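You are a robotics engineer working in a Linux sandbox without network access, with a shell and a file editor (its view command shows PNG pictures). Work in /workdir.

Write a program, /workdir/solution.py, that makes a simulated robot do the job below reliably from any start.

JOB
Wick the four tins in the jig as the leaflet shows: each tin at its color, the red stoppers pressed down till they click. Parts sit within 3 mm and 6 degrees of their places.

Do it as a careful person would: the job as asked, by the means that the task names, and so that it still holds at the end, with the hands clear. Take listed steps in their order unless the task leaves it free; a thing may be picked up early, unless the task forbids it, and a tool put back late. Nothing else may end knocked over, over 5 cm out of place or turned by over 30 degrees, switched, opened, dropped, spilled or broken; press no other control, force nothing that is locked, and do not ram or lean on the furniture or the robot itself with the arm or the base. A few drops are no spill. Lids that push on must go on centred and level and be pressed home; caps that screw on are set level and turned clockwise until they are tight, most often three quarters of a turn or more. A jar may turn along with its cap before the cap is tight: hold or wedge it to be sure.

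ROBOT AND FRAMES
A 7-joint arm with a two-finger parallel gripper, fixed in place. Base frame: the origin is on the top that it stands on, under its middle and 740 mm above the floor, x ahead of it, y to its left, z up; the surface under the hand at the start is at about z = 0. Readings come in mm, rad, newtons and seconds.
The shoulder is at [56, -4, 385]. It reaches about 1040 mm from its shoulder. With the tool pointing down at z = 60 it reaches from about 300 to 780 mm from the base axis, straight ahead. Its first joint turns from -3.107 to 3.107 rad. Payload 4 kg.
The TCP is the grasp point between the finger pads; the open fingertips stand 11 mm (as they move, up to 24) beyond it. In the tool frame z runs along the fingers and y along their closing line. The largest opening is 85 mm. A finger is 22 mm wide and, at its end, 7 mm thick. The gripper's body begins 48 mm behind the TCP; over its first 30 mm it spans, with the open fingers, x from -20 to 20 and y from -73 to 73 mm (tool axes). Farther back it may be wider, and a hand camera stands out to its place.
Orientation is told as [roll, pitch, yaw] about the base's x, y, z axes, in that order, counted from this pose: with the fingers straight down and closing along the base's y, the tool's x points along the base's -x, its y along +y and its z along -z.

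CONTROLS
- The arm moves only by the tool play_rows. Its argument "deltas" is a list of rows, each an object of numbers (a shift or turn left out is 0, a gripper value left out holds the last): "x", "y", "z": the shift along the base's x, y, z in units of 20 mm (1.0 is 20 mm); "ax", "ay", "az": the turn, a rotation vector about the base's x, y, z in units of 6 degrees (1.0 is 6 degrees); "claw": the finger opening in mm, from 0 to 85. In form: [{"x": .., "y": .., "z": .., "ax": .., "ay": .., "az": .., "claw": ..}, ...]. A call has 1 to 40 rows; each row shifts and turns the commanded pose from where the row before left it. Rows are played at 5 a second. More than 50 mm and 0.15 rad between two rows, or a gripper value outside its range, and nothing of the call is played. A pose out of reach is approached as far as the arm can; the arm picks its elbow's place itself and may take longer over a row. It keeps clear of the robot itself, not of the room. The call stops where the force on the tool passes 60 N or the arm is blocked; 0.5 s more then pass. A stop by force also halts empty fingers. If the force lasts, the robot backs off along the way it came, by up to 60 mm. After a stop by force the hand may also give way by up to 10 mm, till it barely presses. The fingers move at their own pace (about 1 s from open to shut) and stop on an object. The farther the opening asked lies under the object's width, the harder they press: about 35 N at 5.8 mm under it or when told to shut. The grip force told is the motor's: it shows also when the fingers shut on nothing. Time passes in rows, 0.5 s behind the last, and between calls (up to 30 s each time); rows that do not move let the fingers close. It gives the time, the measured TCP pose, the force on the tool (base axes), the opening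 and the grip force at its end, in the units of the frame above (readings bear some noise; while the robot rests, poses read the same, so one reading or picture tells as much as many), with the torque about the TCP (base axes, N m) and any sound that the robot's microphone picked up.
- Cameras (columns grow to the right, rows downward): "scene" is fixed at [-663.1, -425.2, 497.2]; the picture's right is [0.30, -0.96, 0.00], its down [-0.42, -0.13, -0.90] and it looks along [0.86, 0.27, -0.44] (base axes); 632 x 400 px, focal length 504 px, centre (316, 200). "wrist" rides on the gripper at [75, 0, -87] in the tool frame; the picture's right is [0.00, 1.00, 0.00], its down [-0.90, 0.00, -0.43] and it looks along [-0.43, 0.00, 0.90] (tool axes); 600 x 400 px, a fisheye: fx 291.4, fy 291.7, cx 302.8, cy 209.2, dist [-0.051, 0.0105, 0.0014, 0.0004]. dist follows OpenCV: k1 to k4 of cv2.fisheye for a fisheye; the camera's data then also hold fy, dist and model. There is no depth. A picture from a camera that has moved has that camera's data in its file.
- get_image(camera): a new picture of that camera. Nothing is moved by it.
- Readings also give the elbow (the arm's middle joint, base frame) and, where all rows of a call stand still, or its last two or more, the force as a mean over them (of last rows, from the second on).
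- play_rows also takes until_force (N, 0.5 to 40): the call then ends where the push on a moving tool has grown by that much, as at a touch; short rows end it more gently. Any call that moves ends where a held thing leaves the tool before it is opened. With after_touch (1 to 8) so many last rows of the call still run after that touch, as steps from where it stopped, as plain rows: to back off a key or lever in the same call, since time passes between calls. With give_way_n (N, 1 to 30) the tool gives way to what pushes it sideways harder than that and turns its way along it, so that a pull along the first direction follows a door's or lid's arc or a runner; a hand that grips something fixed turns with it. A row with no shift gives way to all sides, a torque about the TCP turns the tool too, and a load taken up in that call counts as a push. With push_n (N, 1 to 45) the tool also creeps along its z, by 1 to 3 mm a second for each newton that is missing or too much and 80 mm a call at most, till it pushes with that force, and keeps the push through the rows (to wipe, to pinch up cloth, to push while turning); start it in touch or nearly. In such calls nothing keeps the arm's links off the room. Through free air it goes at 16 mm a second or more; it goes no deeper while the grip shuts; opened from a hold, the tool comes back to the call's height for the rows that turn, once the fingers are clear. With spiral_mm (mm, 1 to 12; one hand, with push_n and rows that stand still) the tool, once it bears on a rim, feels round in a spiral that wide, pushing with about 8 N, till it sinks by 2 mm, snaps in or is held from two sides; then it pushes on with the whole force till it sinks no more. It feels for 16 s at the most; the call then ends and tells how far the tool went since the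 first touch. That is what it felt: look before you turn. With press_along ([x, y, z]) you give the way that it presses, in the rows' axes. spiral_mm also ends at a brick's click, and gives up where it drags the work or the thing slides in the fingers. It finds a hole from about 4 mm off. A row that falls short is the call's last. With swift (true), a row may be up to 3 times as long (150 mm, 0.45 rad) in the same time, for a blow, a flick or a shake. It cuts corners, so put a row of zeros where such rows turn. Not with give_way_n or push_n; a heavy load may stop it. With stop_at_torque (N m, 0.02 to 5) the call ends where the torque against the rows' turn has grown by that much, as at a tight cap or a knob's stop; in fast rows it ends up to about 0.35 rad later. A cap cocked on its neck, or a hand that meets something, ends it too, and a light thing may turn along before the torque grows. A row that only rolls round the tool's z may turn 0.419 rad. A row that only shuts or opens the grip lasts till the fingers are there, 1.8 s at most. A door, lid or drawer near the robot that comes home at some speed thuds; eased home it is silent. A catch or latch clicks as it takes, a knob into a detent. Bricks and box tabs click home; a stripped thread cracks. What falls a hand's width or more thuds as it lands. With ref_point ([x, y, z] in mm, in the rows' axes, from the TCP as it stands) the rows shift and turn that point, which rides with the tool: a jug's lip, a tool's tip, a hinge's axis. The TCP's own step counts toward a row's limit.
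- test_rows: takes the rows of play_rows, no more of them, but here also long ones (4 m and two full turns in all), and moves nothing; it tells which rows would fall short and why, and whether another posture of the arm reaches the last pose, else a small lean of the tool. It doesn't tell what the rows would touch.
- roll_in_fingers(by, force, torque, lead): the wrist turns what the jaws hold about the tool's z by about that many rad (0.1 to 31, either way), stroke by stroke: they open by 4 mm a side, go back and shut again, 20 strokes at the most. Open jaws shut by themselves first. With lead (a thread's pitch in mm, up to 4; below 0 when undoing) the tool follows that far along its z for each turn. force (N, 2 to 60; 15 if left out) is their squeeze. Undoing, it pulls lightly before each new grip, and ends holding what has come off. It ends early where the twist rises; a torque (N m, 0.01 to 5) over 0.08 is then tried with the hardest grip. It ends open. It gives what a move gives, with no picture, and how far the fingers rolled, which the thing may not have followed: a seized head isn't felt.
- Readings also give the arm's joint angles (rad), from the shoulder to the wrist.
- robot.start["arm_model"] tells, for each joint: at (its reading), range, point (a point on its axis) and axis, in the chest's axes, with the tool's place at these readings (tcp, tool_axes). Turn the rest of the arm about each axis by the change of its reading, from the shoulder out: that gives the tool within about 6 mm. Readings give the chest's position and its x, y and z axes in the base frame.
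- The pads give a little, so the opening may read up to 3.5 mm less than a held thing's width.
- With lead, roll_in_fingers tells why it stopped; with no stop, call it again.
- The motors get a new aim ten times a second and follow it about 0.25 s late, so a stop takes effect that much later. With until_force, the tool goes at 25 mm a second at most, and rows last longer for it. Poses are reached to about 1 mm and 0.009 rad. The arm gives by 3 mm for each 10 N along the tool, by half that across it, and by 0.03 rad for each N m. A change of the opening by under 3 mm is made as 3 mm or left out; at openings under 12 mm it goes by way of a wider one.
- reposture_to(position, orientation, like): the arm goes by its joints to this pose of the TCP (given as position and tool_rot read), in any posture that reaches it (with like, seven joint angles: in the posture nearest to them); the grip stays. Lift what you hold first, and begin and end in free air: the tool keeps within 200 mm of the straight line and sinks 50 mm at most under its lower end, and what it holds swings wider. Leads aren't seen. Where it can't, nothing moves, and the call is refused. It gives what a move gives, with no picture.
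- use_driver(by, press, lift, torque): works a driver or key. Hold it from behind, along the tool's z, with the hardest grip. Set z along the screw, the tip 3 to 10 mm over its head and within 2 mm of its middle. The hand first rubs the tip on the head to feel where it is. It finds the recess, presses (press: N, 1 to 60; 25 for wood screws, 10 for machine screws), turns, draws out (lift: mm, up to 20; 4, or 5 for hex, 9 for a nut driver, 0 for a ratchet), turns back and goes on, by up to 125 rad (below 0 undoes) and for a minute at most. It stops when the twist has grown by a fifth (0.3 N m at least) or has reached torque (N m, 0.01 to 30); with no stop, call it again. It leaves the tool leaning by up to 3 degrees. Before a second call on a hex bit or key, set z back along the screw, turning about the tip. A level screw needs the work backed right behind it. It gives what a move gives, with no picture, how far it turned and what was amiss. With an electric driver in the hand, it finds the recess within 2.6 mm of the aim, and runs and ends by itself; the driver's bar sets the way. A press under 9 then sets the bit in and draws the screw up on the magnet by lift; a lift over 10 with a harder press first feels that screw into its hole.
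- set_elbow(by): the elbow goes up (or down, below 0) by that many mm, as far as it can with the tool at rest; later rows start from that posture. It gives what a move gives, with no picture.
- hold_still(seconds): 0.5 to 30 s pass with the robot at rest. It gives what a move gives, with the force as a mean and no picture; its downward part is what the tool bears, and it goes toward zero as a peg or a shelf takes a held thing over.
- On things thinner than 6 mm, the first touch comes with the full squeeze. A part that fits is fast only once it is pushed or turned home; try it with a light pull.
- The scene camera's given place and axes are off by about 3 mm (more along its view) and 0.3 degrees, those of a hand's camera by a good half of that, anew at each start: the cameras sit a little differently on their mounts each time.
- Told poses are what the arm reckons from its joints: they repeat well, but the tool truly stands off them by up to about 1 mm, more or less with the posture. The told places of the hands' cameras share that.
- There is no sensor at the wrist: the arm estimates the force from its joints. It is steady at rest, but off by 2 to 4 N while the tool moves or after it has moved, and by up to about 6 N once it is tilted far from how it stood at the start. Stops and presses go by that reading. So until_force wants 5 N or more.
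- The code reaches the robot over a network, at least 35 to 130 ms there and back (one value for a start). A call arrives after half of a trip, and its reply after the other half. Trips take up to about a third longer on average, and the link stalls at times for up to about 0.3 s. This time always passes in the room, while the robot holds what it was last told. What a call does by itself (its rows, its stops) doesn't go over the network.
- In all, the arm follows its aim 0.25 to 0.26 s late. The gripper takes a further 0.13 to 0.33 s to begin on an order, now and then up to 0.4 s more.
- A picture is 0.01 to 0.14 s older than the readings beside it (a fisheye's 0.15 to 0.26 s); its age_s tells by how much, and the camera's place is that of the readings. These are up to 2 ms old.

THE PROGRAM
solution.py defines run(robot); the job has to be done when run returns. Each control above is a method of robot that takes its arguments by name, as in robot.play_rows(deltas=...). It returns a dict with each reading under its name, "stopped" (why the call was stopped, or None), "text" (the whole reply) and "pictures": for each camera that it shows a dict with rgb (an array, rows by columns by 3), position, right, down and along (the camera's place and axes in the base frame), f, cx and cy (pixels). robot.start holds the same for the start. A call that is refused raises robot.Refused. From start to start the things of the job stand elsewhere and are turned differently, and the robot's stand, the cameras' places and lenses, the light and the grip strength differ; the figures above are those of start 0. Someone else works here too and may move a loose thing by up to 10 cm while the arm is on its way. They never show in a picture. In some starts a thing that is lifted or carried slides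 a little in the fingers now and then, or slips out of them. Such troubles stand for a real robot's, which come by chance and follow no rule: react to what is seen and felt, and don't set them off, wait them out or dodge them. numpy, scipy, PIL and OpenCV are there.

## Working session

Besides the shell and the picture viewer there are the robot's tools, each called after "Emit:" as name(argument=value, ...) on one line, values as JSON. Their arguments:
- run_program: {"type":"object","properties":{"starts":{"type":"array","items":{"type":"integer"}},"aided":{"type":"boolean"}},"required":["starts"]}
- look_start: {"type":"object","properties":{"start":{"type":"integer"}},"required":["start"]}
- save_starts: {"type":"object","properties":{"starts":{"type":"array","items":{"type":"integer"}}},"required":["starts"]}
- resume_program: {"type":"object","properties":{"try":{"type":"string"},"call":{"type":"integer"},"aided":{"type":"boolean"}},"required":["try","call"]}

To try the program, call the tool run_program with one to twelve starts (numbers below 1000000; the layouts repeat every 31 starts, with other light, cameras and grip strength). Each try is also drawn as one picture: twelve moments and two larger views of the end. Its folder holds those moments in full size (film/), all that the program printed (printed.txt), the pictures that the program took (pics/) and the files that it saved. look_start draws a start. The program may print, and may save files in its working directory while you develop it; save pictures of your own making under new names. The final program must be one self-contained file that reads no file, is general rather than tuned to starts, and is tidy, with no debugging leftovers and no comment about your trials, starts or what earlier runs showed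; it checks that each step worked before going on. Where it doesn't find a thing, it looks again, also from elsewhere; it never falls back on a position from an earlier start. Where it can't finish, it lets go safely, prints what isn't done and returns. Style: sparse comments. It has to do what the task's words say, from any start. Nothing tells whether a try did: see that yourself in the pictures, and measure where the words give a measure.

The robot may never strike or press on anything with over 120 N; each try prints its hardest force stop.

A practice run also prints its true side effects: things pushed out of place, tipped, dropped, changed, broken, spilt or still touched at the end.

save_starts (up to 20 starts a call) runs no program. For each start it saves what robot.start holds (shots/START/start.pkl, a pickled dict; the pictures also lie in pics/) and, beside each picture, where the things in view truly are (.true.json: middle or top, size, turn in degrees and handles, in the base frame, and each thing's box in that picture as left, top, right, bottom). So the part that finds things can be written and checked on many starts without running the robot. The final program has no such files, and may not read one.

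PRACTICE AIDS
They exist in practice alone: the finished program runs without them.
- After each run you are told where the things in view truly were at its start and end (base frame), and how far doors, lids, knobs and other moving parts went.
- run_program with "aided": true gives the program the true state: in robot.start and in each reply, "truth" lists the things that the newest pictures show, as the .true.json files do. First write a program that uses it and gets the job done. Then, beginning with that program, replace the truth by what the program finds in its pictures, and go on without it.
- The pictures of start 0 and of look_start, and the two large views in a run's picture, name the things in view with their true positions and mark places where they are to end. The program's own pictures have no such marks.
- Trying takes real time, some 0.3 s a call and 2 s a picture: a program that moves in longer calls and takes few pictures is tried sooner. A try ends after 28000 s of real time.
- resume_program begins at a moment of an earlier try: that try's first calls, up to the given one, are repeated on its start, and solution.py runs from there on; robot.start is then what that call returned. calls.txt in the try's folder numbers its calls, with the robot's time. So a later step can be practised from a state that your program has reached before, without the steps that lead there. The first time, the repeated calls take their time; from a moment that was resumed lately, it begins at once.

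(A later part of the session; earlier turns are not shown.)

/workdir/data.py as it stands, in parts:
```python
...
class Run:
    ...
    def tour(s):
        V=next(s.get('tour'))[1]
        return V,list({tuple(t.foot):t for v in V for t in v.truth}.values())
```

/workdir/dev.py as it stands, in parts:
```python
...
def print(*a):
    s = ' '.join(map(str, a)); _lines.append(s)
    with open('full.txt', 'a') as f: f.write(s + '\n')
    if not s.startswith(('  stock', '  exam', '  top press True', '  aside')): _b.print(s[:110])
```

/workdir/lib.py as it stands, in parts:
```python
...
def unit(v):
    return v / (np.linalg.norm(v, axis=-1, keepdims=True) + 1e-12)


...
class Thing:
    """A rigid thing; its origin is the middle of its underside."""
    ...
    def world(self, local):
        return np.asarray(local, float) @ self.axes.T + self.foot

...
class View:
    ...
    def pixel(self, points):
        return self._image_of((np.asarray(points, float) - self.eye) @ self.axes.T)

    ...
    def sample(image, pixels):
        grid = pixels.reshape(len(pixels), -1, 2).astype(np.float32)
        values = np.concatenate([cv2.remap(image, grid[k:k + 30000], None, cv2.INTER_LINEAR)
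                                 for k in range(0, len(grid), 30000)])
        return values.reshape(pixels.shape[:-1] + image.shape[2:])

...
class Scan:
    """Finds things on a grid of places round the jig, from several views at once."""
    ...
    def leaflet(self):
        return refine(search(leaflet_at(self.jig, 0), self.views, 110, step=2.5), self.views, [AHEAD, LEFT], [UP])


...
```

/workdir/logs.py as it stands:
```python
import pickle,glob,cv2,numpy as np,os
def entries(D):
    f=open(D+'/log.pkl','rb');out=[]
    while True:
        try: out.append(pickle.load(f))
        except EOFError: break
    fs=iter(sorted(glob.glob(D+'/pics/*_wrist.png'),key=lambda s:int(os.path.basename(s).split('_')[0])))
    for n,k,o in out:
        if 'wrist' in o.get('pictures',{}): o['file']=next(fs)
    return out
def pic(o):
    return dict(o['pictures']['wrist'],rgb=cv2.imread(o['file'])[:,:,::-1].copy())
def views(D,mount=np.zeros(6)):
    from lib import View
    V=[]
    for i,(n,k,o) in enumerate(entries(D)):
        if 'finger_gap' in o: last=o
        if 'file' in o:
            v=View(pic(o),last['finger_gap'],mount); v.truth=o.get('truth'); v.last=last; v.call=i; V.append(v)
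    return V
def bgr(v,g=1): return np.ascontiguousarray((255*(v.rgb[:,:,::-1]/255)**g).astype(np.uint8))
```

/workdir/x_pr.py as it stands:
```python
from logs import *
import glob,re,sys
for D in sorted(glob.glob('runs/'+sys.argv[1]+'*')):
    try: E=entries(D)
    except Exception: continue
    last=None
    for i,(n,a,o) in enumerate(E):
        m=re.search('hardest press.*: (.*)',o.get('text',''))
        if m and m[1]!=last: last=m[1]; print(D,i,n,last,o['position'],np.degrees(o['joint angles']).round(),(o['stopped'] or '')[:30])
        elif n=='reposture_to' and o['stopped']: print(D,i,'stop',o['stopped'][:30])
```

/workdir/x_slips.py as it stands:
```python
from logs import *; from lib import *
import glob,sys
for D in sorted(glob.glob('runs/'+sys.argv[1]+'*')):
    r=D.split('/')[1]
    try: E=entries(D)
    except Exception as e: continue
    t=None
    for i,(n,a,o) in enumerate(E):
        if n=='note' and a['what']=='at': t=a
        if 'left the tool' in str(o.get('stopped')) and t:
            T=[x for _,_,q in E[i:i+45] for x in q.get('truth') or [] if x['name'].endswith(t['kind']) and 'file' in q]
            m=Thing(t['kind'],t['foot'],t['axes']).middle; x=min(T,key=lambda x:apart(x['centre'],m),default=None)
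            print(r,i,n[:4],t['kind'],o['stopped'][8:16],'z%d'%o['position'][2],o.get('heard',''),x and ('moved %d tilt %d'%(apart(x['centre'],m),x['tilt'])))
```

Emit:
run_program(starts=[126,130,133,135,136,137,138,139,140,141], aided=true)

```text
start 126: the program ran to its end; ended at 797 s after 604 calls; force stops 0; side effects: none; picture: runs/024_start126/film.png
truly, at the start (base frame, mm): teal tin middle [415.0, 548.0, 21.0], turned -85.0 degrees; waxed wick middle [343.0, 446.0, 37.0], turned -134.0 degrees; pink tin middle [130.0, 655.0, 21.0], turned -19.0 degrees; waxed wick middle [401.0, 385.0, 41.0], turned -86.0 degrees; wick bar middle [546.0, 4.0, 6.0], turned 75.0 degrees; yellow tin middle [326.0, 566.0, 21.0], turned 160.0 degrees; waxed wick middle [409.0, 230.0, 37.0], turned 9.0 degrees; wick bar middle [558.0, -82.0, 6.0], turned 174.0 degrees; blue tin middle [153.0, 522.0, 21.0], turned 149.0 degrees; waxed wick middle [360.0, 222.0, 37.0], turned -119.0 degrees; wick bar middle [247.0, 70.0, 6.0], turned 153.0 degrees; red wick stopper middle [378.0, 170.0, 7.0], turned 13.0 degrees
truly, at the end (base frame, mm): teal tin middle [283.0, 445.0, 29.0], turned -85.0 degrees; waxed wick middle [284.0, 444.0, 49.0], turned -127.0 degrees; wick bar middle [284.0, 445.0, 51.0], turned 0.0 degrees; pink tin middle [282.0, 355.0, 29.0], turned -42.0 degrees; waxed wick middle [283.0, 354.0, 49.0], turned -73.0 degrees; wick bar middle [283.0, 265.0, 51.0], turned 180.0 degrees; yellow tin middle [282.0, 265.0, 29.0], turned 138.0 degrees; waxed wick middle [283.0, 265.0, 49.0], turned 24.0 degrees; wick bar middle [283.0, 174.0, 51.0], turned 180.0 degrees; blue tin middle [282.0, 175.0, 29.0], turned 112.0 degrees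; waxed wick middle [283.0, 175.0, 49.0], turned -110.0 degrees; wick bar middle [283.0, 354.0, 51.0], turned -180.0 degrees; red wick stopper middle [283.0, 265.0, 64.0], turned 23.0 degrees; red wick stopper middle [283.0, 175.0, 64.0], turned -67.0 degrees; red wick stopper middle [284.0, 444.0, 64.0], turned 82.0 degrees; red wick stopper middle [283.0, 354.0, 64.0], turned -164.0 degrees
truly, parts that move: light switch rocker turns from -7 (shut) to 7 (open) degrees: 7 at the start, 7 to 7 on the way, 7 at the end
  over bar d2.3 s0.50
All four tins are wicked.

start 130: the program ran to its end; ended at 758 s after 571 calls; force stops 0; side effects: none; picture: runs/024_start130/film.png
truly, at the start (base frame, mm): teal tin middle [659.0, 83.0, 21.0], turned -93.0 degrees; waxed wick middle [599.0, -12.0, 37.0], turned 138.0 degrees; wick bar middle [162.0, -18.0, 6.0], turned -47.0 degrees; pink tin middle [498.0, 317.0, 21.0], turned -16.0 degrees; waxed wick middle [595.0, -60.0, 37.0], turned -139.0 degrees; wick bar middle [242.0, -352.0, 6.0], turned 133.0 degrees; yellow tin middle [690.0, 289.0, 21.0], turned 166.0 degrees; waxed wick middle [498.0, 8.0, 37.0], turned 136.0 degrees; wick bar middle [348.0, -360.0, 6.0], turned -175.0 degrees; blue tin middle [472.0, 201.0, 21.0], turned -149.0 degrees; waxed wick middle [459.0, -167.0, 37.0], turned 164.0 degrees; wick bar middle [245.0, -225.0, 6.0], turned -52.0 degrees; red wick stopper middle [375.0, -145.0, 7.0], turned -121.0 degrees; red wick stopper middle [355.0, -196.0, 7.0], turned -170.0 degrees; red wick stopper middle [325.0, -160.0, 7.0], turned 83.0 degrees; red wick stopper middle [263.0, -184.0, 7.0], turned -134.0 degrees
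truly, at the end (base frame, mm): teal tin middle [514.0, 115.0, 29.0], turned -85.0 degrees; waxed wick middle [451.0, 50.0, 49.0], turned 153.0 degrees; wick bar middle [514.0, 114.0, 51.0], turned -46.0 degrees; pink tin middle [451.0, 51.0, 29.0], turned -39.0 degrees; waxed wick middle [514.0, 114.0, 49.0], turned -122.0 degrees; wick bar middle [324.0, -77.0, 51.0], turned 135.0 degrees; yellow tin middle [387.0, -13.0, 29.0], turned 146.0 degrees; waxed wick middle [387.0, -14.0, 49.0], turned 138.0 degrees; wick bar middle [387.0, -14.0, 51.0], turned -45.0 degrees; blue tin middle [324.0, -77.0, 29.0], turned 166.0 degrees; waxed wick middle [324.0, -77.0, 49.0], turned 165.0 degrees; wick bar middle [451.0, 50.0, 51.0], turned -45.0 degrees; red wick stopper middle [324.0, -77.0, 64.0], turned -115.0 degrees; red wick stopper middle [451.0, 50.0, 64.0], turned -126.0 degrees; red wick stopper middle [514.0, 114.0, 64.0], turned 130.0 degrees; red wick stopper middle [387.0, -14.0, 64.0], turned -89.0 degrees
All four tins are wicked.

start 133: the program ran to its end; ended at 953 s after 691 calls; force stops 0; side effects: none; picture: runs/024_start133/film.png
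truly, at the start (base frame, mm): teal tin middle [402.0, 536.0, 21.0], turned -56.0 degrees; waxed wick middle [317.0, 432.0, 25.0], turned 21.0 degrees; wick bar middle [159.0, 229.0, 6.0], turned -69.0 degrees; pink tin middle [289.0, 709.0, 21.0], turned 173.0 degrees; waxed wick middle [457.0, 418.0, 37.0], turned -70.0 degrees; wick bar middle [369.0, 109.0, 6.0], turned -69.0 degrees; yellow tin middle [444.0, 632.0, 21.0], turned -98.0 degrees; waxed wick middle [375.0, 337.0, 41.0], turned -94.0 degrees; wick bar middle [395.0, -11.0, 6.0], turned 107.0 degrees; blue tin middle [192.0, 599.0, 21.0], turned 80.0 degrees; waxed wick middle [441.0, 321.0, 37.0], turned 40.0 degrees; wick bar middle [263.0, 91.0, 6.0], turned 166.0 degrees; red wick stopper middle [333.0, 225.0, 7.0], turned -109.0 degrees; red wick stopper middle [416.0, 209.0, 7.0], turned 88.0 degrees; red wick stopper middle [437.0, 253.0, 7.0], turned 111.0 degrees; red wick stopper middle [436.0, 96.0, 7.0], turned -88.0 degrees
truly, at the end (base frame, mm): teal tin middle [283.0, 496.0, 29.0], turned -42.0 degrees; waxed wick middle [283.0, 495.0, 49.0], turned 1.0 degrees; wick bar middle [282.0, 495.0, 51.0], turned 0.0 degrees; pink tin middle [282.0, 405.0, 29.0], turned 158.0 degrees; waxed wick middle [282.0, 225.0, 49.0], turned -65.0 degrees; wick bar middle [284.0, 315.0, 51.0], turned 0.0 degrees; yellow tin middle [283.0, 315.0, 29.0], turned -99.0 degrees; waxed wick middle [283.0, 315.0, 49.0], turned -97.0 degrees; wick bar middle [283.0, 226.0, 51.0], turned -180.0 degrees; blue tin middle [283.0, 226.0, 29.0], turned 50.0 degrees; waxed wick middle [283.0, 405.0, 49.0], turned 63.0 degrees; wick bar middle [283.0, 405.0, 51.0], turned -180.0 degrees; red wick stopper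 middle [283.0, 495.0, 64.0], turned -83.0 degrees; red wick stopper middle [282.0, 225.0, 64.0], turned 107.0 degrees; red wick stopper middle [283.0, 405.0, 64.0], turned 142.0 degrees; red wick stopper middle [283.0, 315.0, 64.0], turned -46.0 degrees
  wick dz -2.5 [0. 0.] tilt 0
  pre wick d1.1 s0.36
  at wick d0.9 s0.33
  over wick d4.8 s0.42
  wick dz 2.9 [0. 0.] tilt 1
All four tins are wicked.

start 135: the program ran to its end; ended at 758 s after 551 calls; force stops 0; side effects: none; picture: runs/024_start135/film.png
truly, at the start (base frame, mm): teal tin middle [330.0, 424.0, 21.0], turned -86.0 degrees; waxed wick middle [409.0, 466.0, 37.0], turned -78.0 degrees; wick bar middle [471.0, -70.0, 6.0], turned 137.0 degrees; pink tin middle [171.0, 637.0, 21.0], turned 159.0 degrees; waxed wick middle [407.0, 267.0, 37.0], turned 111.0 degrees; wick bar middle [306.0, 18.0, 6.0], turned -146.0 degrees; yellow tin middle [370.0, 533.0, 21.0], turned -161.0 degrees; waxed wick middle [286.0, 260.0, 37.0], turned 41.0 degrees; wick bar middle [278.0, -127.0, 6.0], turned -157.0 degrees; blue tin middle [79.0, 494.0, 21.0], turned -128.0 degrees; waxed wick middle [316.0, 208.0, 37.0], turned -80.0 degrees; wick bar middle [150.0, -15.0, 6.0], turned 106.0 degrees; red wick stopper middle [341.0, 91.0, 7.0], turned -59.0 degrees; red wick stopper middle [215.0, 15.0, 7.0], turned -164.0 degrees; red wick stopper middle [401.0, 112.0, 7.0], turned -90.0 degrees; red wick stopper middle [393.0, 48.0, 7.0], turned 174.0 degrees
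truly, at the end (base frame, mm): teal tin middle [233.0, 395.0, 29.0], turned -71.0 degrees; wick bar middle [233.0, 214.0, 51.0], turned 180.0 degrees; pink tin middle [233.0, 305.0, 29.0], turned 152.0 degrees; waxed wick middle [233.0, 214.0, 49.0], turned 118.0 degrees; wick bar middle [234.0, 124.0, 51.0], turned 180.0 degrees; yellow tin middle [233.0, 215.0, 29.0], turned -176.0 degrees; waxed wick middle [234.0, 395.0, 49.0], turned 64.0 degrees; wick bar middle [233.0, 304.0, 51.0], turned 0.0 degrees; blue tin middle [233.0, 126.0, 29.0], turned 173.0 degrees; waxed wick middle [233.0, 304.0, 49.0], turned -59.0 degrees; wick bar middle [234.0, 395.0, 51.0], turned -180.0 degrees; red wick stopper middle [234.0, 125.0, 64.0], turned -36.0 degrees; red wick stopper middle [234.0, 395.0, 64.0], turned -97.0 degrees; red wick stopper middle [233.0, 304.0, 64.0], turned -64.0 degrees; red wick stopper middle [233.0, 214.0, 64.0], turned -143.0 degrees; wick rest middle [348.0, 275.0, 4.0], turned -90.0 degrees
  over bar d2.2 s0.48
All four tins are wicked.

start 136: the program ran to its end; ended at 763 s after 561 calls; force stops 0; side effects: none; picture: runs/024_start136/film.png
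truly, at the start (base frame, mm): teal tin middle [399.0, 507.0, 21.0], turned 94.0 degrees; waxed wick middle [417.0, 394.0, 41.0], turned -87.0 degrees; wick bar middle [527.0, 50.0, 6.0], turned 155.0 degrees; pink tin middle [252.0, 708.0, 21.0], turned -100.0 degrees; waxed wick middle [365.0, 338.0, 37.0], turned 113.0 degrees; wick bar middle [338.0, -57.0, 6.0], turned 14.0 degrees; yellow tin middle [443.0, 630.0, 21.0], turned -91.0 degrees; waxed wick middle [352.0, 262.0, 37.0], turned -176.0 degrees; wick bar middle [174.0, 84.0, 6.0], turned -41.0 degrees; blue tin middle [218.0, 567.0, 21.0], turned 84.0 degrees; waxed wick middle [354.0, 215.0, 37.0], turned -143.0 degrees; wick bar middle [407.0, 154.0, 6.0], turned -30.0 degrees; red wick stopper middle [393.0, 61.0, 7.0], turned 165.0 degrees; red wick stopper middle [294.0, 41.0, 7.0], turned -174.0 degrees; red wick stopper middle [396.0, -1.0, 7.0], turned 129.0 degrees; red wick stopper middle [323.0, 84.0, 7.0], turned -127.0 degrees
truly, at the end (base frame, mm): teal tin middle [283.0, 446.0, 29.0], turned 101.0 degrees; wick bar middle [283.0, 266.0, 51.0], turned 180.0 degrees; pink tin middle [283.0, 356.0, 29.0], turned -115.0 degrees; waxed wick middle [282.0, 446.0, 49.0], turned 127.0 degrees; wick bar middle [282.0, 176.0, 51.0], turned 0.0 degrees; yellow tin middle [282.0, 266.0, 29.0], turned -90.0 degrees; waxed wick middle [283.0, 356.0, 49.0], turned -161.0 degrees; wick bar middle [282.0, 447.0, 51.0], turned -180.0 degrees; blue tin middle [283.0, 176.0, 29.0], turned 55.0 degrees; wick bar middle [282.0, 356.0, 51.0], turned 0.0 degrees; red wick stopper middle [283.0, 356.0, 64.0], turned -143.0 degrees; red wick stopper middle [282.0, 446.0, 64.0], turned -122.0 degrees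; red wick stopper middle [283.0, 176.0, 64.0], turned 173.0 degrees; red wick stopper middle [283.0, 267.0, 64.0], turned -99.0 degrees; wick rest middle [421.0, 319.0, 4.0], turned -87.0 degrees; leaflet middle [570.0, 350.0, 133.0], turned -90.0 degrees
All four tins are wicked.

start 137: the program ran to its end; ended at 750 s after 560 calls; force stops 0; side effects: none; picture: runs/024_start137/film.png
truly, at the start (base frame, mm): teal tin middle [358.0, 471.0, 21.0], turned 36.0 degrees; waxed wick middle [344.0, 386.0, 37.0], turned -122.0 degrees; wick bar middle [389.0, -18.0, 6.0], turned 89.0 degrees; pink tin middle [285.0, 590.0, 21.0], turned 176.0 degrees; waxed wick middle [461.0, 303.0, 37.0], turned 140.0 degrees; wick bar middle [322.0, -9.0, 6.0], turned 96.0 degrees; yellow tin middle [518.0, 532.0, 21.0], turned -67.0 degrees; waxed wick middle [454.0, 194.0, 37.0], turned -75.0 degrees; wick bar middle [216.0, -31.0, 6.0], turned -138.0 degrees; blue tin middle [83.0, 479.0, 21.0], turned -29.0 degrees; waxed wick middle [398.0, 200.0, 41.0], turned -90.0 degrees; wick bar middle [385.0, -123.0, 6.0], turned -145.0 degrees; red wick stopper middle [342.0, 197.0, 7.0], turned 7.0 degrees; red wick stopper middle [233.0, 30.0, 7.0], turned -171.0 degrees; red wick stopper middle [384.0, 66.0, 7.0], turned 137.0 degrees; red wick stopper middle [455.0, 71.0, 7.0], turned 34.0 degrees
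truly, at the end (base frame, mm): teal tin middle [283.0, 396.0, 29.0], turned 18.0 degrees; waxed wick middle [284.0, 304.0, 49.0], turned -130.0 degrees; wick bar middle [284.0, 304.0, 51.0], turned 180.0 degrees; pink tin middle [283.0, 305.0, 29.0], turned 153.0 degrees; waxed wick middle [282.0, 215.0, 49.0], turned 150.0 degrees; wick bar middle [282.0, 214.0, 51.0], turned 180.0 degrees; yellow tin middle [282.0, 215.0, 29.0], turned -74.0 degrees; waxed wick middle [284.0, 396.0, 49.0], turned -43.0 degrees; wick bar middle [284.0, 395.0, 51.0], turned -180.0 degrees; blue tin middle [284.0, 125.0, 29.0], turned -91.0 degrees; waxed wick middle [284.0, 125.0, 49.0], turned -91.0 degrees; wick bar middle [284.0, 125.0, 51.0], turned -180.0 degrees; red wick stopper middle [284.0, 396.0, 64.0], turned 39.0 degrees; red wick stopper middle [284.0, 304.0, 64.0], turned -127.0 degrees; red wick stopper middle [284.0, 125.0, 64.0], turned 164.0 degrees; red wick stopper middle [282.0, 215.0, 64.0], turned 59.0 degrees
All four tins are wicked.

start 138: the program ran to its end; ended at 746 s after 558 calls; force stops 0; side effects: none; picture: runs/024_start138/film.png
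truly, at the start (base frame, mm): teal tin middle [378.0, 556.0, 21.0], turned -179.0 degrees; waxed wick middle [401.0, 459.0, 37.0], turned -153.0 degrees; wick bar middle [286.0, 68.0, 6.0], turned -98.0 degrees; pink tin middle [227.0, 762.0, 21.0], turned -91.0 degrees; waxed wick middle [390.0, 400.0, 37.0], turned -175.0 degrees; wick bar middle [75.0, 259.0, 6.0], turned 148.0 degrees; yellow tin middle [351.0, 688.0, 21.0], turned -72.0 degrees; waxed wick middle [396.0, 317.0, 37.0], turned -174.0 degrees; wick bar middle [411.0, -27.0, 6.0], turned -145.0 degrees; blue tin middle [93.0, 584.0, 21.0], turned 103.0 degrees; waxed wick middle [320.0, 315.0, 41.0], turned -91.0 degrees; wick bar middle [457.0, 74.0, 6.0], turned 125.0 degrees; red wick stopper middle [352.0, 252.0, 7.0], turned -109.0 degrees; red wick stopper middle [306.0, 225.0, 7.0], turned 153.0 degrees; red wick stopper middle [317.0, 168.0, 7.0], turned -155.0 degrees; red wick stopper middle [373.0, 99.0, 7.0], turned -24.0 degrees
truly, at the end (base frame, mm): teal tin middle [232.0, 495.0, 29.0], turned -164.0 degrees; wick bar middle [233.0, 406.0, 51.0], turned 0.0 degrees; pink tin middle [233.0, 405.0, 29.0], turned -167.0 degrees; waxed wick middle [234.0, 406.0, 49.0], turned -151.0 degrees; wick bar middle [233.0, 494.0, 51.0], turned 180.0 degrees; yellow tin middle [233.0, 316.0, 29.0], turned -80.0 degrees; wick bar middle [233.0, 224.0, 51.0], turned 0.0 degrees; blue tin middle [233.0, 226.0, 29.0], turned 73.0 degrees; waxed wick middle [232.0, 494.0, 49.0], turned -66.0 degrees; wick bar middle [233.0, 315.0, 51.0], turned 180.0 degrees; red wick stopper middle [233.0, 315.0, 64.0], turned -98.0 degrees; red wick stopper middle [232.0, 494.0, 64.0], turned -166.0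 degrees; red wick stopper middle [234.0, 406.0, 64.0], turned -112.0 degrees; red wick stopper middle [234.0, 225.0, 64.0], turned 7.0 degrees; wick rest middle [321.0, 390.0, 4.0], turned -91.0 degrees; leaflet middle [537.0, 360.0, 133.0], turned -90.0 degrees
  over bar d2.5 s0.49
All four tins are wicked.

start 139: the program ran to its end; ended at 759 s after 566 calls; force stops 0; side effects: none; picture: runs/024_start139/film.png
truly, at the start (base frame, mm): teal tin middle [362.0, 519.0, 21.0], turned -104.0 degrees; waxed wick middle [428.0, 454.0, 37.0], turned -76.0 degrees; wick bar middle [171.0, 88.0, 6.0], turned 166.0 degrees; pink tin middle [130.0, 666.0, 21.0], turned 101.0 degrees; waxed wick middle [344.0, 371.0, 37.0], turned 56.0 degrees; wick bar middle [296.0, 28.0, 6.0], turned -162.0 degrees; yellow tin middle [337.0, 638.0, 21.0], turned 32.0 degrees; waxed wick middle [336.0, 321.0, 37.0], turned 165.0 degrees; wick bar middle [333.0, -81.0, 6.0], turned 168.0 degrees; blue tin middle [105.0, 417.0, 21.0], turned -113.0 degrees; waxed wick middle [357.0, 268.0, 37.0], turned 169.0 degrees; wick bar middle [167.0, -32.0, 6.0], turned -102.0 degrees; red wick stopper middle [333.0, 208.0, 7.0], turned -110.0 degrees; red wick stopper middle [361.0, 143.0, 7.0], turned -28.0 degrees; red wick stopper middle [434.0, 122.0, 7.0], turned -75.0 degrees; red wick stopper middle [390.0, 79.0, 7.0], turned 178.0 degrees
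truly, at the end (base frame, mm): teal tin middle [283.0, 445.0, 29.0], turned -104.0 degrees; waxed wick middle [283.0, 266.0, 49.0], turned -83.0 degrees; wick bar middle [283.0, 355.0, 51.0], turned 180.0 degrees; pink tin middle [282.0, 355.0, 29.0], turned 44.0 degrees; waxed wick middle [283.0, 176.0, 49.0], turned 32.0 degrees; wick bar middle [284.0, 265.0, 51.0], turned 180.0 degrees; yellow tin middle [283.0, 266.0, 29.0], turned 10.0 degrees; waxed wick middle [284.0, 445.0, 49.0], turned 172.0 degrees; wick bar middle [283.0, 175.0, 51.0], turned 180.0 degrees; blue tin middle [283.0, 175.0, 29.0], turned -162.0 degrees; waxed wick middle [283.0, 355.0, 49.0], turned -178.0 degrees; wick bar middle [284.0, 445.0, 51.0], turned 0.0 degrees; red wick stopper middle [284.0, 445.0, 64.0], turned -82.0 degrees; red wick stopper middle [283.0, 266.0, 64.0], turned -5.0 degrees; red wick stopper middle [283.0, 355.0, 64.0], turned -39.0 degrees; red wick stopper middle [283.0, 176.0, 64.0], turned -155.0 degrees
truly, parts that move: light switch rocker turns from -7 (shut) to 7 (open) degrees: 7 at the start, 7 to 7 on the way, 7 at the end
  tin dz 6.0 [0. 0.] tilt 0
  over stopper d1.4 s0.26
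All four tins are wicked.

start 140: the program ran to its end; ended at 849 s after 636 calls; force stops 0; side effects: none; picture: runs/024_start140/film.png
truly, at the start (base frame, mm): teal tin middle [481.0, 490.0, 21.0], turned -113.0 degrees; waxed wick middle [335.0, 483.0, 37.0], turned 4.0 degrees; wick bar middle [233.0, -108.0, 6.0], turned -134.0 degrees; pink tin middle [292.0, 585.0, 21.0], turned -85.0 degrees; waxed wick middle [342.0, 299.0, 37.0], turned 57.0 degrees; wick bar middle [472.0, -99.0, 6.0], turned 117.0 degrees; yellow tin middle [507.0, 582.0, 21.0], turned -95.0 degrees; waxed wick middle [360.0, 247.0, 37.0], turned 136.0 degrees; wick bar middle [246.0, -4.0, 6.0], turned -43.0 degrees; blue tin middle [137.0, 385.0, 21.0], turned 160.0 degrees; waxed wick middle [354.0, 186.0, 37.0], turned -23.0 degrees; wick bar middle [342.0, -118.0, 6.0], turned -13.0 degrees; red wick stopper middle [387.0, 128.0, 7.0], turned 72.0 degrees; red wick stopper middle [201.0, 119.0, 7.0], turned -25.0 degrees; red wick stopper middle [377.0, 57.0, 7.0], turned -122.0 degrees; red wick stopper middle [333.0, 95.0, 7.0], turned -156.0 degrees
truly, at the end (base frame, mm): teal tin middle [283.0, 395.0, 29.0], turned -105.0 degrees; wick bar middle [284.0, 394.0, 51.0], turned 0.0 degrees; pink tin middle [283.0, 306.0, 29.0], turned -107.0 degrees; waxed wick middle [283.0, 395.0, 49.0], turned 78.0 degrees; wick bar middle [283.0, 215.0, 51.0], turned 180.0 degrees; yellow tin middle [283.0, 215.0, 29.0], turned -102.0 degrees; wick bar middle [284.0, 305.0, 51.0], turned 0.0 degrees; blue tin middle [284.0, 125.0, 29.0], turned 115.0 degrees; wick bar middle [284.0, 125.0, 51.0], turned 0.0 degrees; red wick stopper middle [284.0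, 215.0, 64.0], turned 95.0 degrees; red wick stopper middle [283.0, 395.0, 64.0], turned 35.0 degrees; red wick stopper middle [283.0, 125.0, 64.0], turned -100.0 degrees; red wick stopper middle [285.0, 306.0, 64.0], turned -112.0 degrees; wick rest middle [398.0, 275.0, 4.0], turned -90.0 degrees; leaflet middle [557.0, 202.0, 133.0], turned -89.0 degrees
truly, parts that move: light switch rocker turns from -7 (shut) to 7 (open) degrees: 7 at the start, 7 to 7 on the way, 7 at the end
  early stopper [202. 120.   0.] 4 9
  at stopper d1.6 s0.39
All four tins are wicked.

start 141: the program ran to its end; ended at 889 s after 629 calls; force stops 0; side effects: none; picture: runs/024_start141/film.png
truly, at the start (base frame, mm): teal tin middle [398.0, 552.0, 21.0], turned -146.0 degrees; waxed wick middle [359.0, 424.0, 37.0], turned -61.0 degrees; wick bar middle [425.0, 196.0, 6.0], turned -11.0 degrees; pink tin middle [287.0, 701.0, 21.0], turned -89.0 degrees; waxed wick middle [398.0, 400.0, 41.0], turned -90.0 degrees; wick bar middle [163.0, -9.0, 6.0], turned 51.0 degrees; yellow tin middle [415.0, 698.0, 21.0], turned 16.0 degrees; waxed wick middle [461.0, 302.0, 37.0], turned 41.0 degrees; wick bar middle [409.0, 80.0, 6.0], turned 107.0 degrees; blue tin middle [196.0, 556.0, 21.0], turned -20.0 degrees; waxed wick middle [340.0, 269.0, 37.0], turned 64.0 degrees; wick bar middle [341.0, -9.0, 6.0], turned -6.0 degrees; red wick stopper middle [384.0, 238.0, 7.0], turned 137.0 degrees; red wick stopper middle [260.0, 88.0, 7.0], turned 99.0 degrees; red wick stopper middle [341.0, 204.0, 7.0], turned 116.0 degrees; red wick stopper middle [533.0, 111.0, 7.0], turned -79.0 degrees
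truly, at the end (base frame, mm): teal tin middle [282.0, 495.0, 29.0], turned -131.0 degrees; wick bar middle [283.0, 405.0, 51.0], turned 0.0 degrees; pink tin middle [283.0, 405.0, 29.0], turned -105.0 degrees; waxed wick middle [282.0, 497.0, 49.0], turned -69.0 degrees; wick bar middle [283.0, 496.0, 51.0], turned -1.0 degrees; yellow tin middle [282.0, 315.0, 29.0], turned 136.0 degrees; wick bar middle [282.0, 316.0, 51.0], turned 180.0 degrees; blue tin middle [283.0, 226.0, 29.0], turned -58.0 degrees; wick bar middle [283.0, 225.0, 51.0], turned 0.0 degrees; red wick stopper middle [282.0, 225.0, 64.0], turned 152.0 degrees; red wick stopper middle [283.0, 316.0, 64.0], turned 134.0 degrees; red wick stopper middle [284.0, 405.0, 64.0], turned 136.0 degrees; red wick stopper middle [282.0, 497.0, 64.0], turned -37.0 degrees; wick rest middle [398.0, 375.0, 4.0], turned -90.0 degrees; leaflet middle [587.0, 360.0, 133.0], turned -90.0 degrees
  wick dz 2.7 [0. 0.] tilt 0
  at stopper d6.4 s0.15
Looking again: the stopper is no longer where it was.
All four tins are wicked.
```

```bash
cd /workdir; python3 x_pr.py 024; python3 x_slips.py 024; cat shots/0/pics/*wrist*.true.json 2>/dev/null | head -60; ls shots/0 shots/0/pics
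```

```text
024_start133 814 play stopper in row 8 z97  moved 50 tilt 0
{"time_s": 0.0, "things": [{"name": "teal tin", "centre": [419.0, -53.0, 21.0], "size": [59.0, 59.0, 42.0], "yaw": -142.0, "tilt": 0, "foot_top_z": [0.0, 42.0], "box": [478, 147, 526, 198]}, {"name": "waxed wick", "centre": [380.0, -102.0, 37.0], "size": [20.0, 20.0, 74.0], "yaw": 75.0, "tilt": 0, "foot_top_z": [0.0, 74.0], "box": [467, 130, 504, 153]}, {"name": "wick bar", "centre": [-59.0, -200.0, 6.0], "size": [80.0, 16.0, 12.0], "yaw": 167.0, "tilt": 0, "foot_top_z": [0.0, 12.0]}, {"name": "pink tin", "centre": [462.0, 97.0, 21.0], "size": [59.0, 59.0, 42.0], "yaw": -9.0, "tilt": 0, "foot_top_z": [0.0, 42.0], "box": [536, 180, 570, 222]}, {"name": "waxed wick", "centre": [310.0, -168.0, 37.0], "size": [20.0, 20.0, 74.0], "yaw": 101.0, "tilt": 0, "foot_top_z": [0.0, 74.0], "box": [429, 72, 469, 94]}, {"name": "wick bar", "centre": [-107.0, -284.0, 6.0], "size": [80.0, 16.0, 12.0], "yaw": -136.0, "tilt": 0, "foot_top_z": [0.0, 12.0]}, {"name": "yellow tin", "centre": [503.0, -138.0, 21.0], "size": [59.0, 59.0, 42.0], "yaw": 34.0, "tilt": 0, "foot_top_z": [0.0, 42.0], "box": [420, 202, 468, 253]}, {"name": "waxed wick", "centre": [273.0, -360.0, 37.0], "size": [20.0, 20.0, 74.0], "yaw": 164.0, "tilt": 0, "foot_top_z": [0.0, 74.0], "box": [271, 28, 289, 49]}, {"name": "wick bar", "centre": [56.0, -527.0, 6.0], "size": [80.0, 16.0, 12.0], "yaw": 159.0, "tilt": 0, "foot_top_z": [0.0, 12.0], "box": [132, -88, 170, -49]}, {"name": "blue tin", "centre": [331.0, 122.0, 21.0], "size": [59.0, 59.0, 42.0], "yaw": -77.0, "tilt": 0, "foot_top_z": [0.0, 42.0], "box": [555, 103, 596, 154]}, {"name": "waxed wick", "centre": [187.0, -335.0, 37.0], "size": [20.0, 20.0, 74.0], "yaw": 69.0, "tilt": 0, "foot_top_z": [0.0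, 74.0], "box": [293, -50, 310, -18]}, {"name": "wick bar", "centre": [-109.0, -412.0, 6.0], "size": [80.0, 16.0, 12.0], "yaw": 122.0, "tilt": 0, "foot_top_z": [0.0, 12.0]}, {"name": "red wick stopper", "centre": [204.0, -292.0, 7.0], "size": [16.0, 16.0, 13.0], "yaw": -26.0, "tilt": 0, "foot_top_z": [0.0, 13.0], "box": [331, -21, 348, -6]}, {"name": "red wick stopper", "centre": [54.0, -372.0, 7.0], "size": [16.0, 16.0, 13.0], "yaw": -135.0, "tilt": 0, "foot_top_z": [0.0, 13.0], "box": [262, -106, 279, -96]}, {"name": "red wick stopper", "centre": [52.0, -419.0, 7.0], "size": [16.0, 16.0, 13.0], "yaw": 122.0, "tilt": 0, "foot_top_z": [0.0, 13.0], "box": [224, -103, 243, -92]}, {"name": "red wick stopper", "centre": [16.0, -404.0, 7.0], "size": [16.0, 16.0, 13.0], "yaw": 10.0, "tilt": 0, "foot_top_z": [0.0, 13.0]}]}shots/0:
pics
start.pkl

shots/0/pics:
000_scene.json
000_scene.png
000_scene.true.json
000_wrist.json
000_wrist.png
000_wrist.true.json
```

View /workdir/runs/024_start141/film.png

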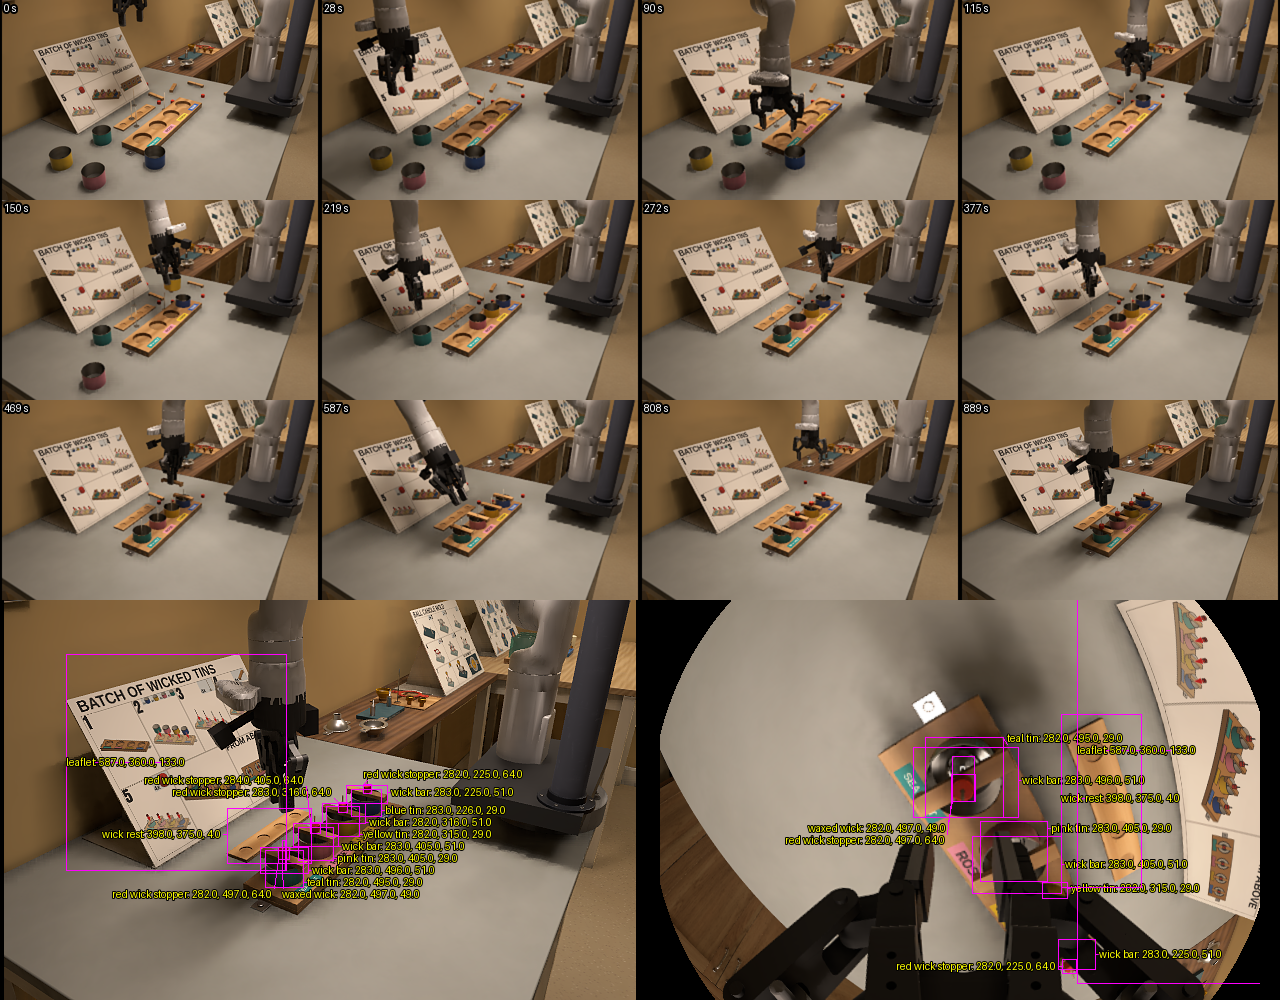

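```bash
cd /workdir && cat logs.py data.py | head -70; ls runs/024_start141 runs/024_start141/pics | head -20; cat x_slips.py
```

```text
import pickle,glob,cv2,numpy as np,os
def entries(D):
    f=open(D+'/log.pkl','rb');out=[]
    while True:
        try: out.append(pickle.load(f))
        except EOFError: break
    fs=iter(sorted(glob.glob(D+'/pics/*_wrist.png'),key=lambda s:int(os.path.basename(s).split('_')[0])))
    for n,k,o in out:
        if 'wrist' in o.get('pictures',{}): o['file']=next(fs)
    return out
def pic(o):
    return dict(o['pictures']['wrist'],rgb=cv2.imread(o['file'])[:,:,::-1].copy())
def views(D,mount=np.zeros(6)):
    from lib import View
    V=[]
    for i,(n,k,o) in enumerate(entries(D)):
        if 'finger_gap' in o: last=o
        if 'file' in o:
            v=View(pic(o),last['finger_gap'],mount); v.truth=o.get('truth'); v.last=last; v.call=i; V.append(v)
    return V
def bgr(v,g=1): return np.ascontiguousarray((255*(v.rgb[:,:,::-1]/255)**g).astype(np.uint8))
from logs import *; from lib import *
RUNS=['009_start1','009_start5']+['011_start%d'%s for s in (0,2,3,4,7,8,10,12,17,22)]
def thing_of(t):
    k=t['name'].split()[-1]
    if k not in SIZE or k=='leaflet': return None
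    th=Thing(k,np.array([*t['centre'][:2],t['centre'][2]-np.ceil(SIZE[k][2]/2)]),turn(UP,t['yaw']),t['name'].split()[0] if k=='tin' else ''); th.t=t; return th
def things(truth): return [t for t in map(thing_of,truth or []) if t]
class Run:
    def __init__(s,D):
        s.D=D; s.E=E=entries('runs/'+D); s.start=E[0][2]; s.groups=[]; s.Refused=KeyError
        for n,k,o in E:
            if 'finger_gap' in o: last=o
            if n=='tag':
                if k['tag'][0]=='cal': s.jig=jig_at(*k['tag'][1][:2],k['tag'][2]); s.mount=k['tag'][3]
                s.groups.append((k['tag'],[]))
            elif 'file' in o and s.groups: s.groups[-1][1].append((o,last))
    def get(s,name,kind=None):
        for tag,G in s.groups:
            if tag[0]==name and (kind is None or tag[1]==kind) and G:
                V=[]
                for o,last in G:
                    v=View(pic(o),last['finger_gap'],s.mount); v.truth=things(o.get('truth')); v.gap=last['finger_gap']
                    v.pose=Pose(np.array(last['position']),Rotation.from_euler('xyz',last['tool_rot']).as_matrix()*[-1,1,-1]); V.append(v)
                yield tag,V
    def tour(s):
        V=next(s.get('tour'))[1]
        return V,list({tuple(t.foot):t for v in V for t in v.truth}.values())
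runs/024_start141:
calls.txt
film
film.png
full.txt
log.pkl
pics
printed.txt
solution.py

runs/024_start141/pics:
000_scene.json
000_scene.png
000_wrist.json
000_wrist.png
002_wrist.json
002_wrist.png
005_wrist.json
005_wrist.png
009_wrist.json
from logs import *; from lib import *
import glob,sys
for D in sorted(glob.glob('runs/'+sys.argv[1]+'*')):
    r=D.split('/')[1]
    try: E=entries(D)
    except Exception as e: continue
    t=None
    for i,(n,a,o) in enumerate(E):
        if n=='note' and a['what']=='at': t=a
        if 'left the tool' in str(o.get('stopped')) and t:
            T=[x for _,_,q in E[i:i+45] for x in q.get('truth') or [] if x['name'].endswith(t['kind']) and 'file' in q]
            m=Thing(t['kind'],t['foot'],t['axes']).middle; x=min(T,key=lambda x:apart(x['centre'],m),default=None)
            print(r,i,n[:4],t['kind'],o['stopped'][8:16],'z%d'%o['position'][2],o.get('heard',''),x and ('moved %d tilt %d'%(apart(x['centre'],m),x['tilt'])))
```

```bash
cd /workdir && cat > x_leaf.py <<'E'
from data import *
import glob,sys
seen={}
for D in sorted(glob.glob('runs/01[348]_*')+glob.glob('runs/024*')+glob.glob('runs/012*')):
    n=int(D.split('start')[1]); seen[n%31]=D.split('/')[1]
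tiles=[]
for L,D in sorted(seen.items()):
    try:
        R=Run(D); V,_=R.tour()
        lf=Scan(V,R.jig,[Thing('stand',np.zeros(3)),R.jig]).leaflet()
    except Exception as e:
        print(L,D,repr(e)); continue
    xs,ys=np.meshgrid(np.linspace(210,-210,420),np.linspace(-150,150,300))
    P=lf.world(np.dstack([xs,ys,0*xs]))
    best=np.full(xs.shape,-1.);img=np.zeros(xs.shape+(3,),np.float32)
    for v in V:
        px=v.pixel(P); d=v.eye-P; w=v.sample(v.clear,px)*abs(unit(d)@lf.axes[:,2])/np.linalg.norm(d,axis=2)**2
        m=w>best; img[m]=v.sample(v.rgb,px)[m]; best=np.maximum(best,w)
    img=np.ascontiguousarray(np.clip(img*200/np.median(img),0,255).astype(np.uint8)[:,:,::-1]); cv2.putText(img,str(L),(3,20),0,.7,(0,0,255),2)
    tiles.append(img)
print(len(tiles))
pickle.dump(tiles,open('v/leaf.pkl','wb'))
while len(tiles)%6: tiles.append(0*tiles[0])
M=np.vstack([np.hstack(tiles[k:k+6]) for k in range(0,len(tiles),6)])
cv2.imwrite('v/leaf.png',cv2.resize(M,None,fx=.78,fy=.78,interpolation=cv2.INTER_AREA))
E
OMP_NUM_THREADS=1 python3 x_leaf.py
```

```text
31
```

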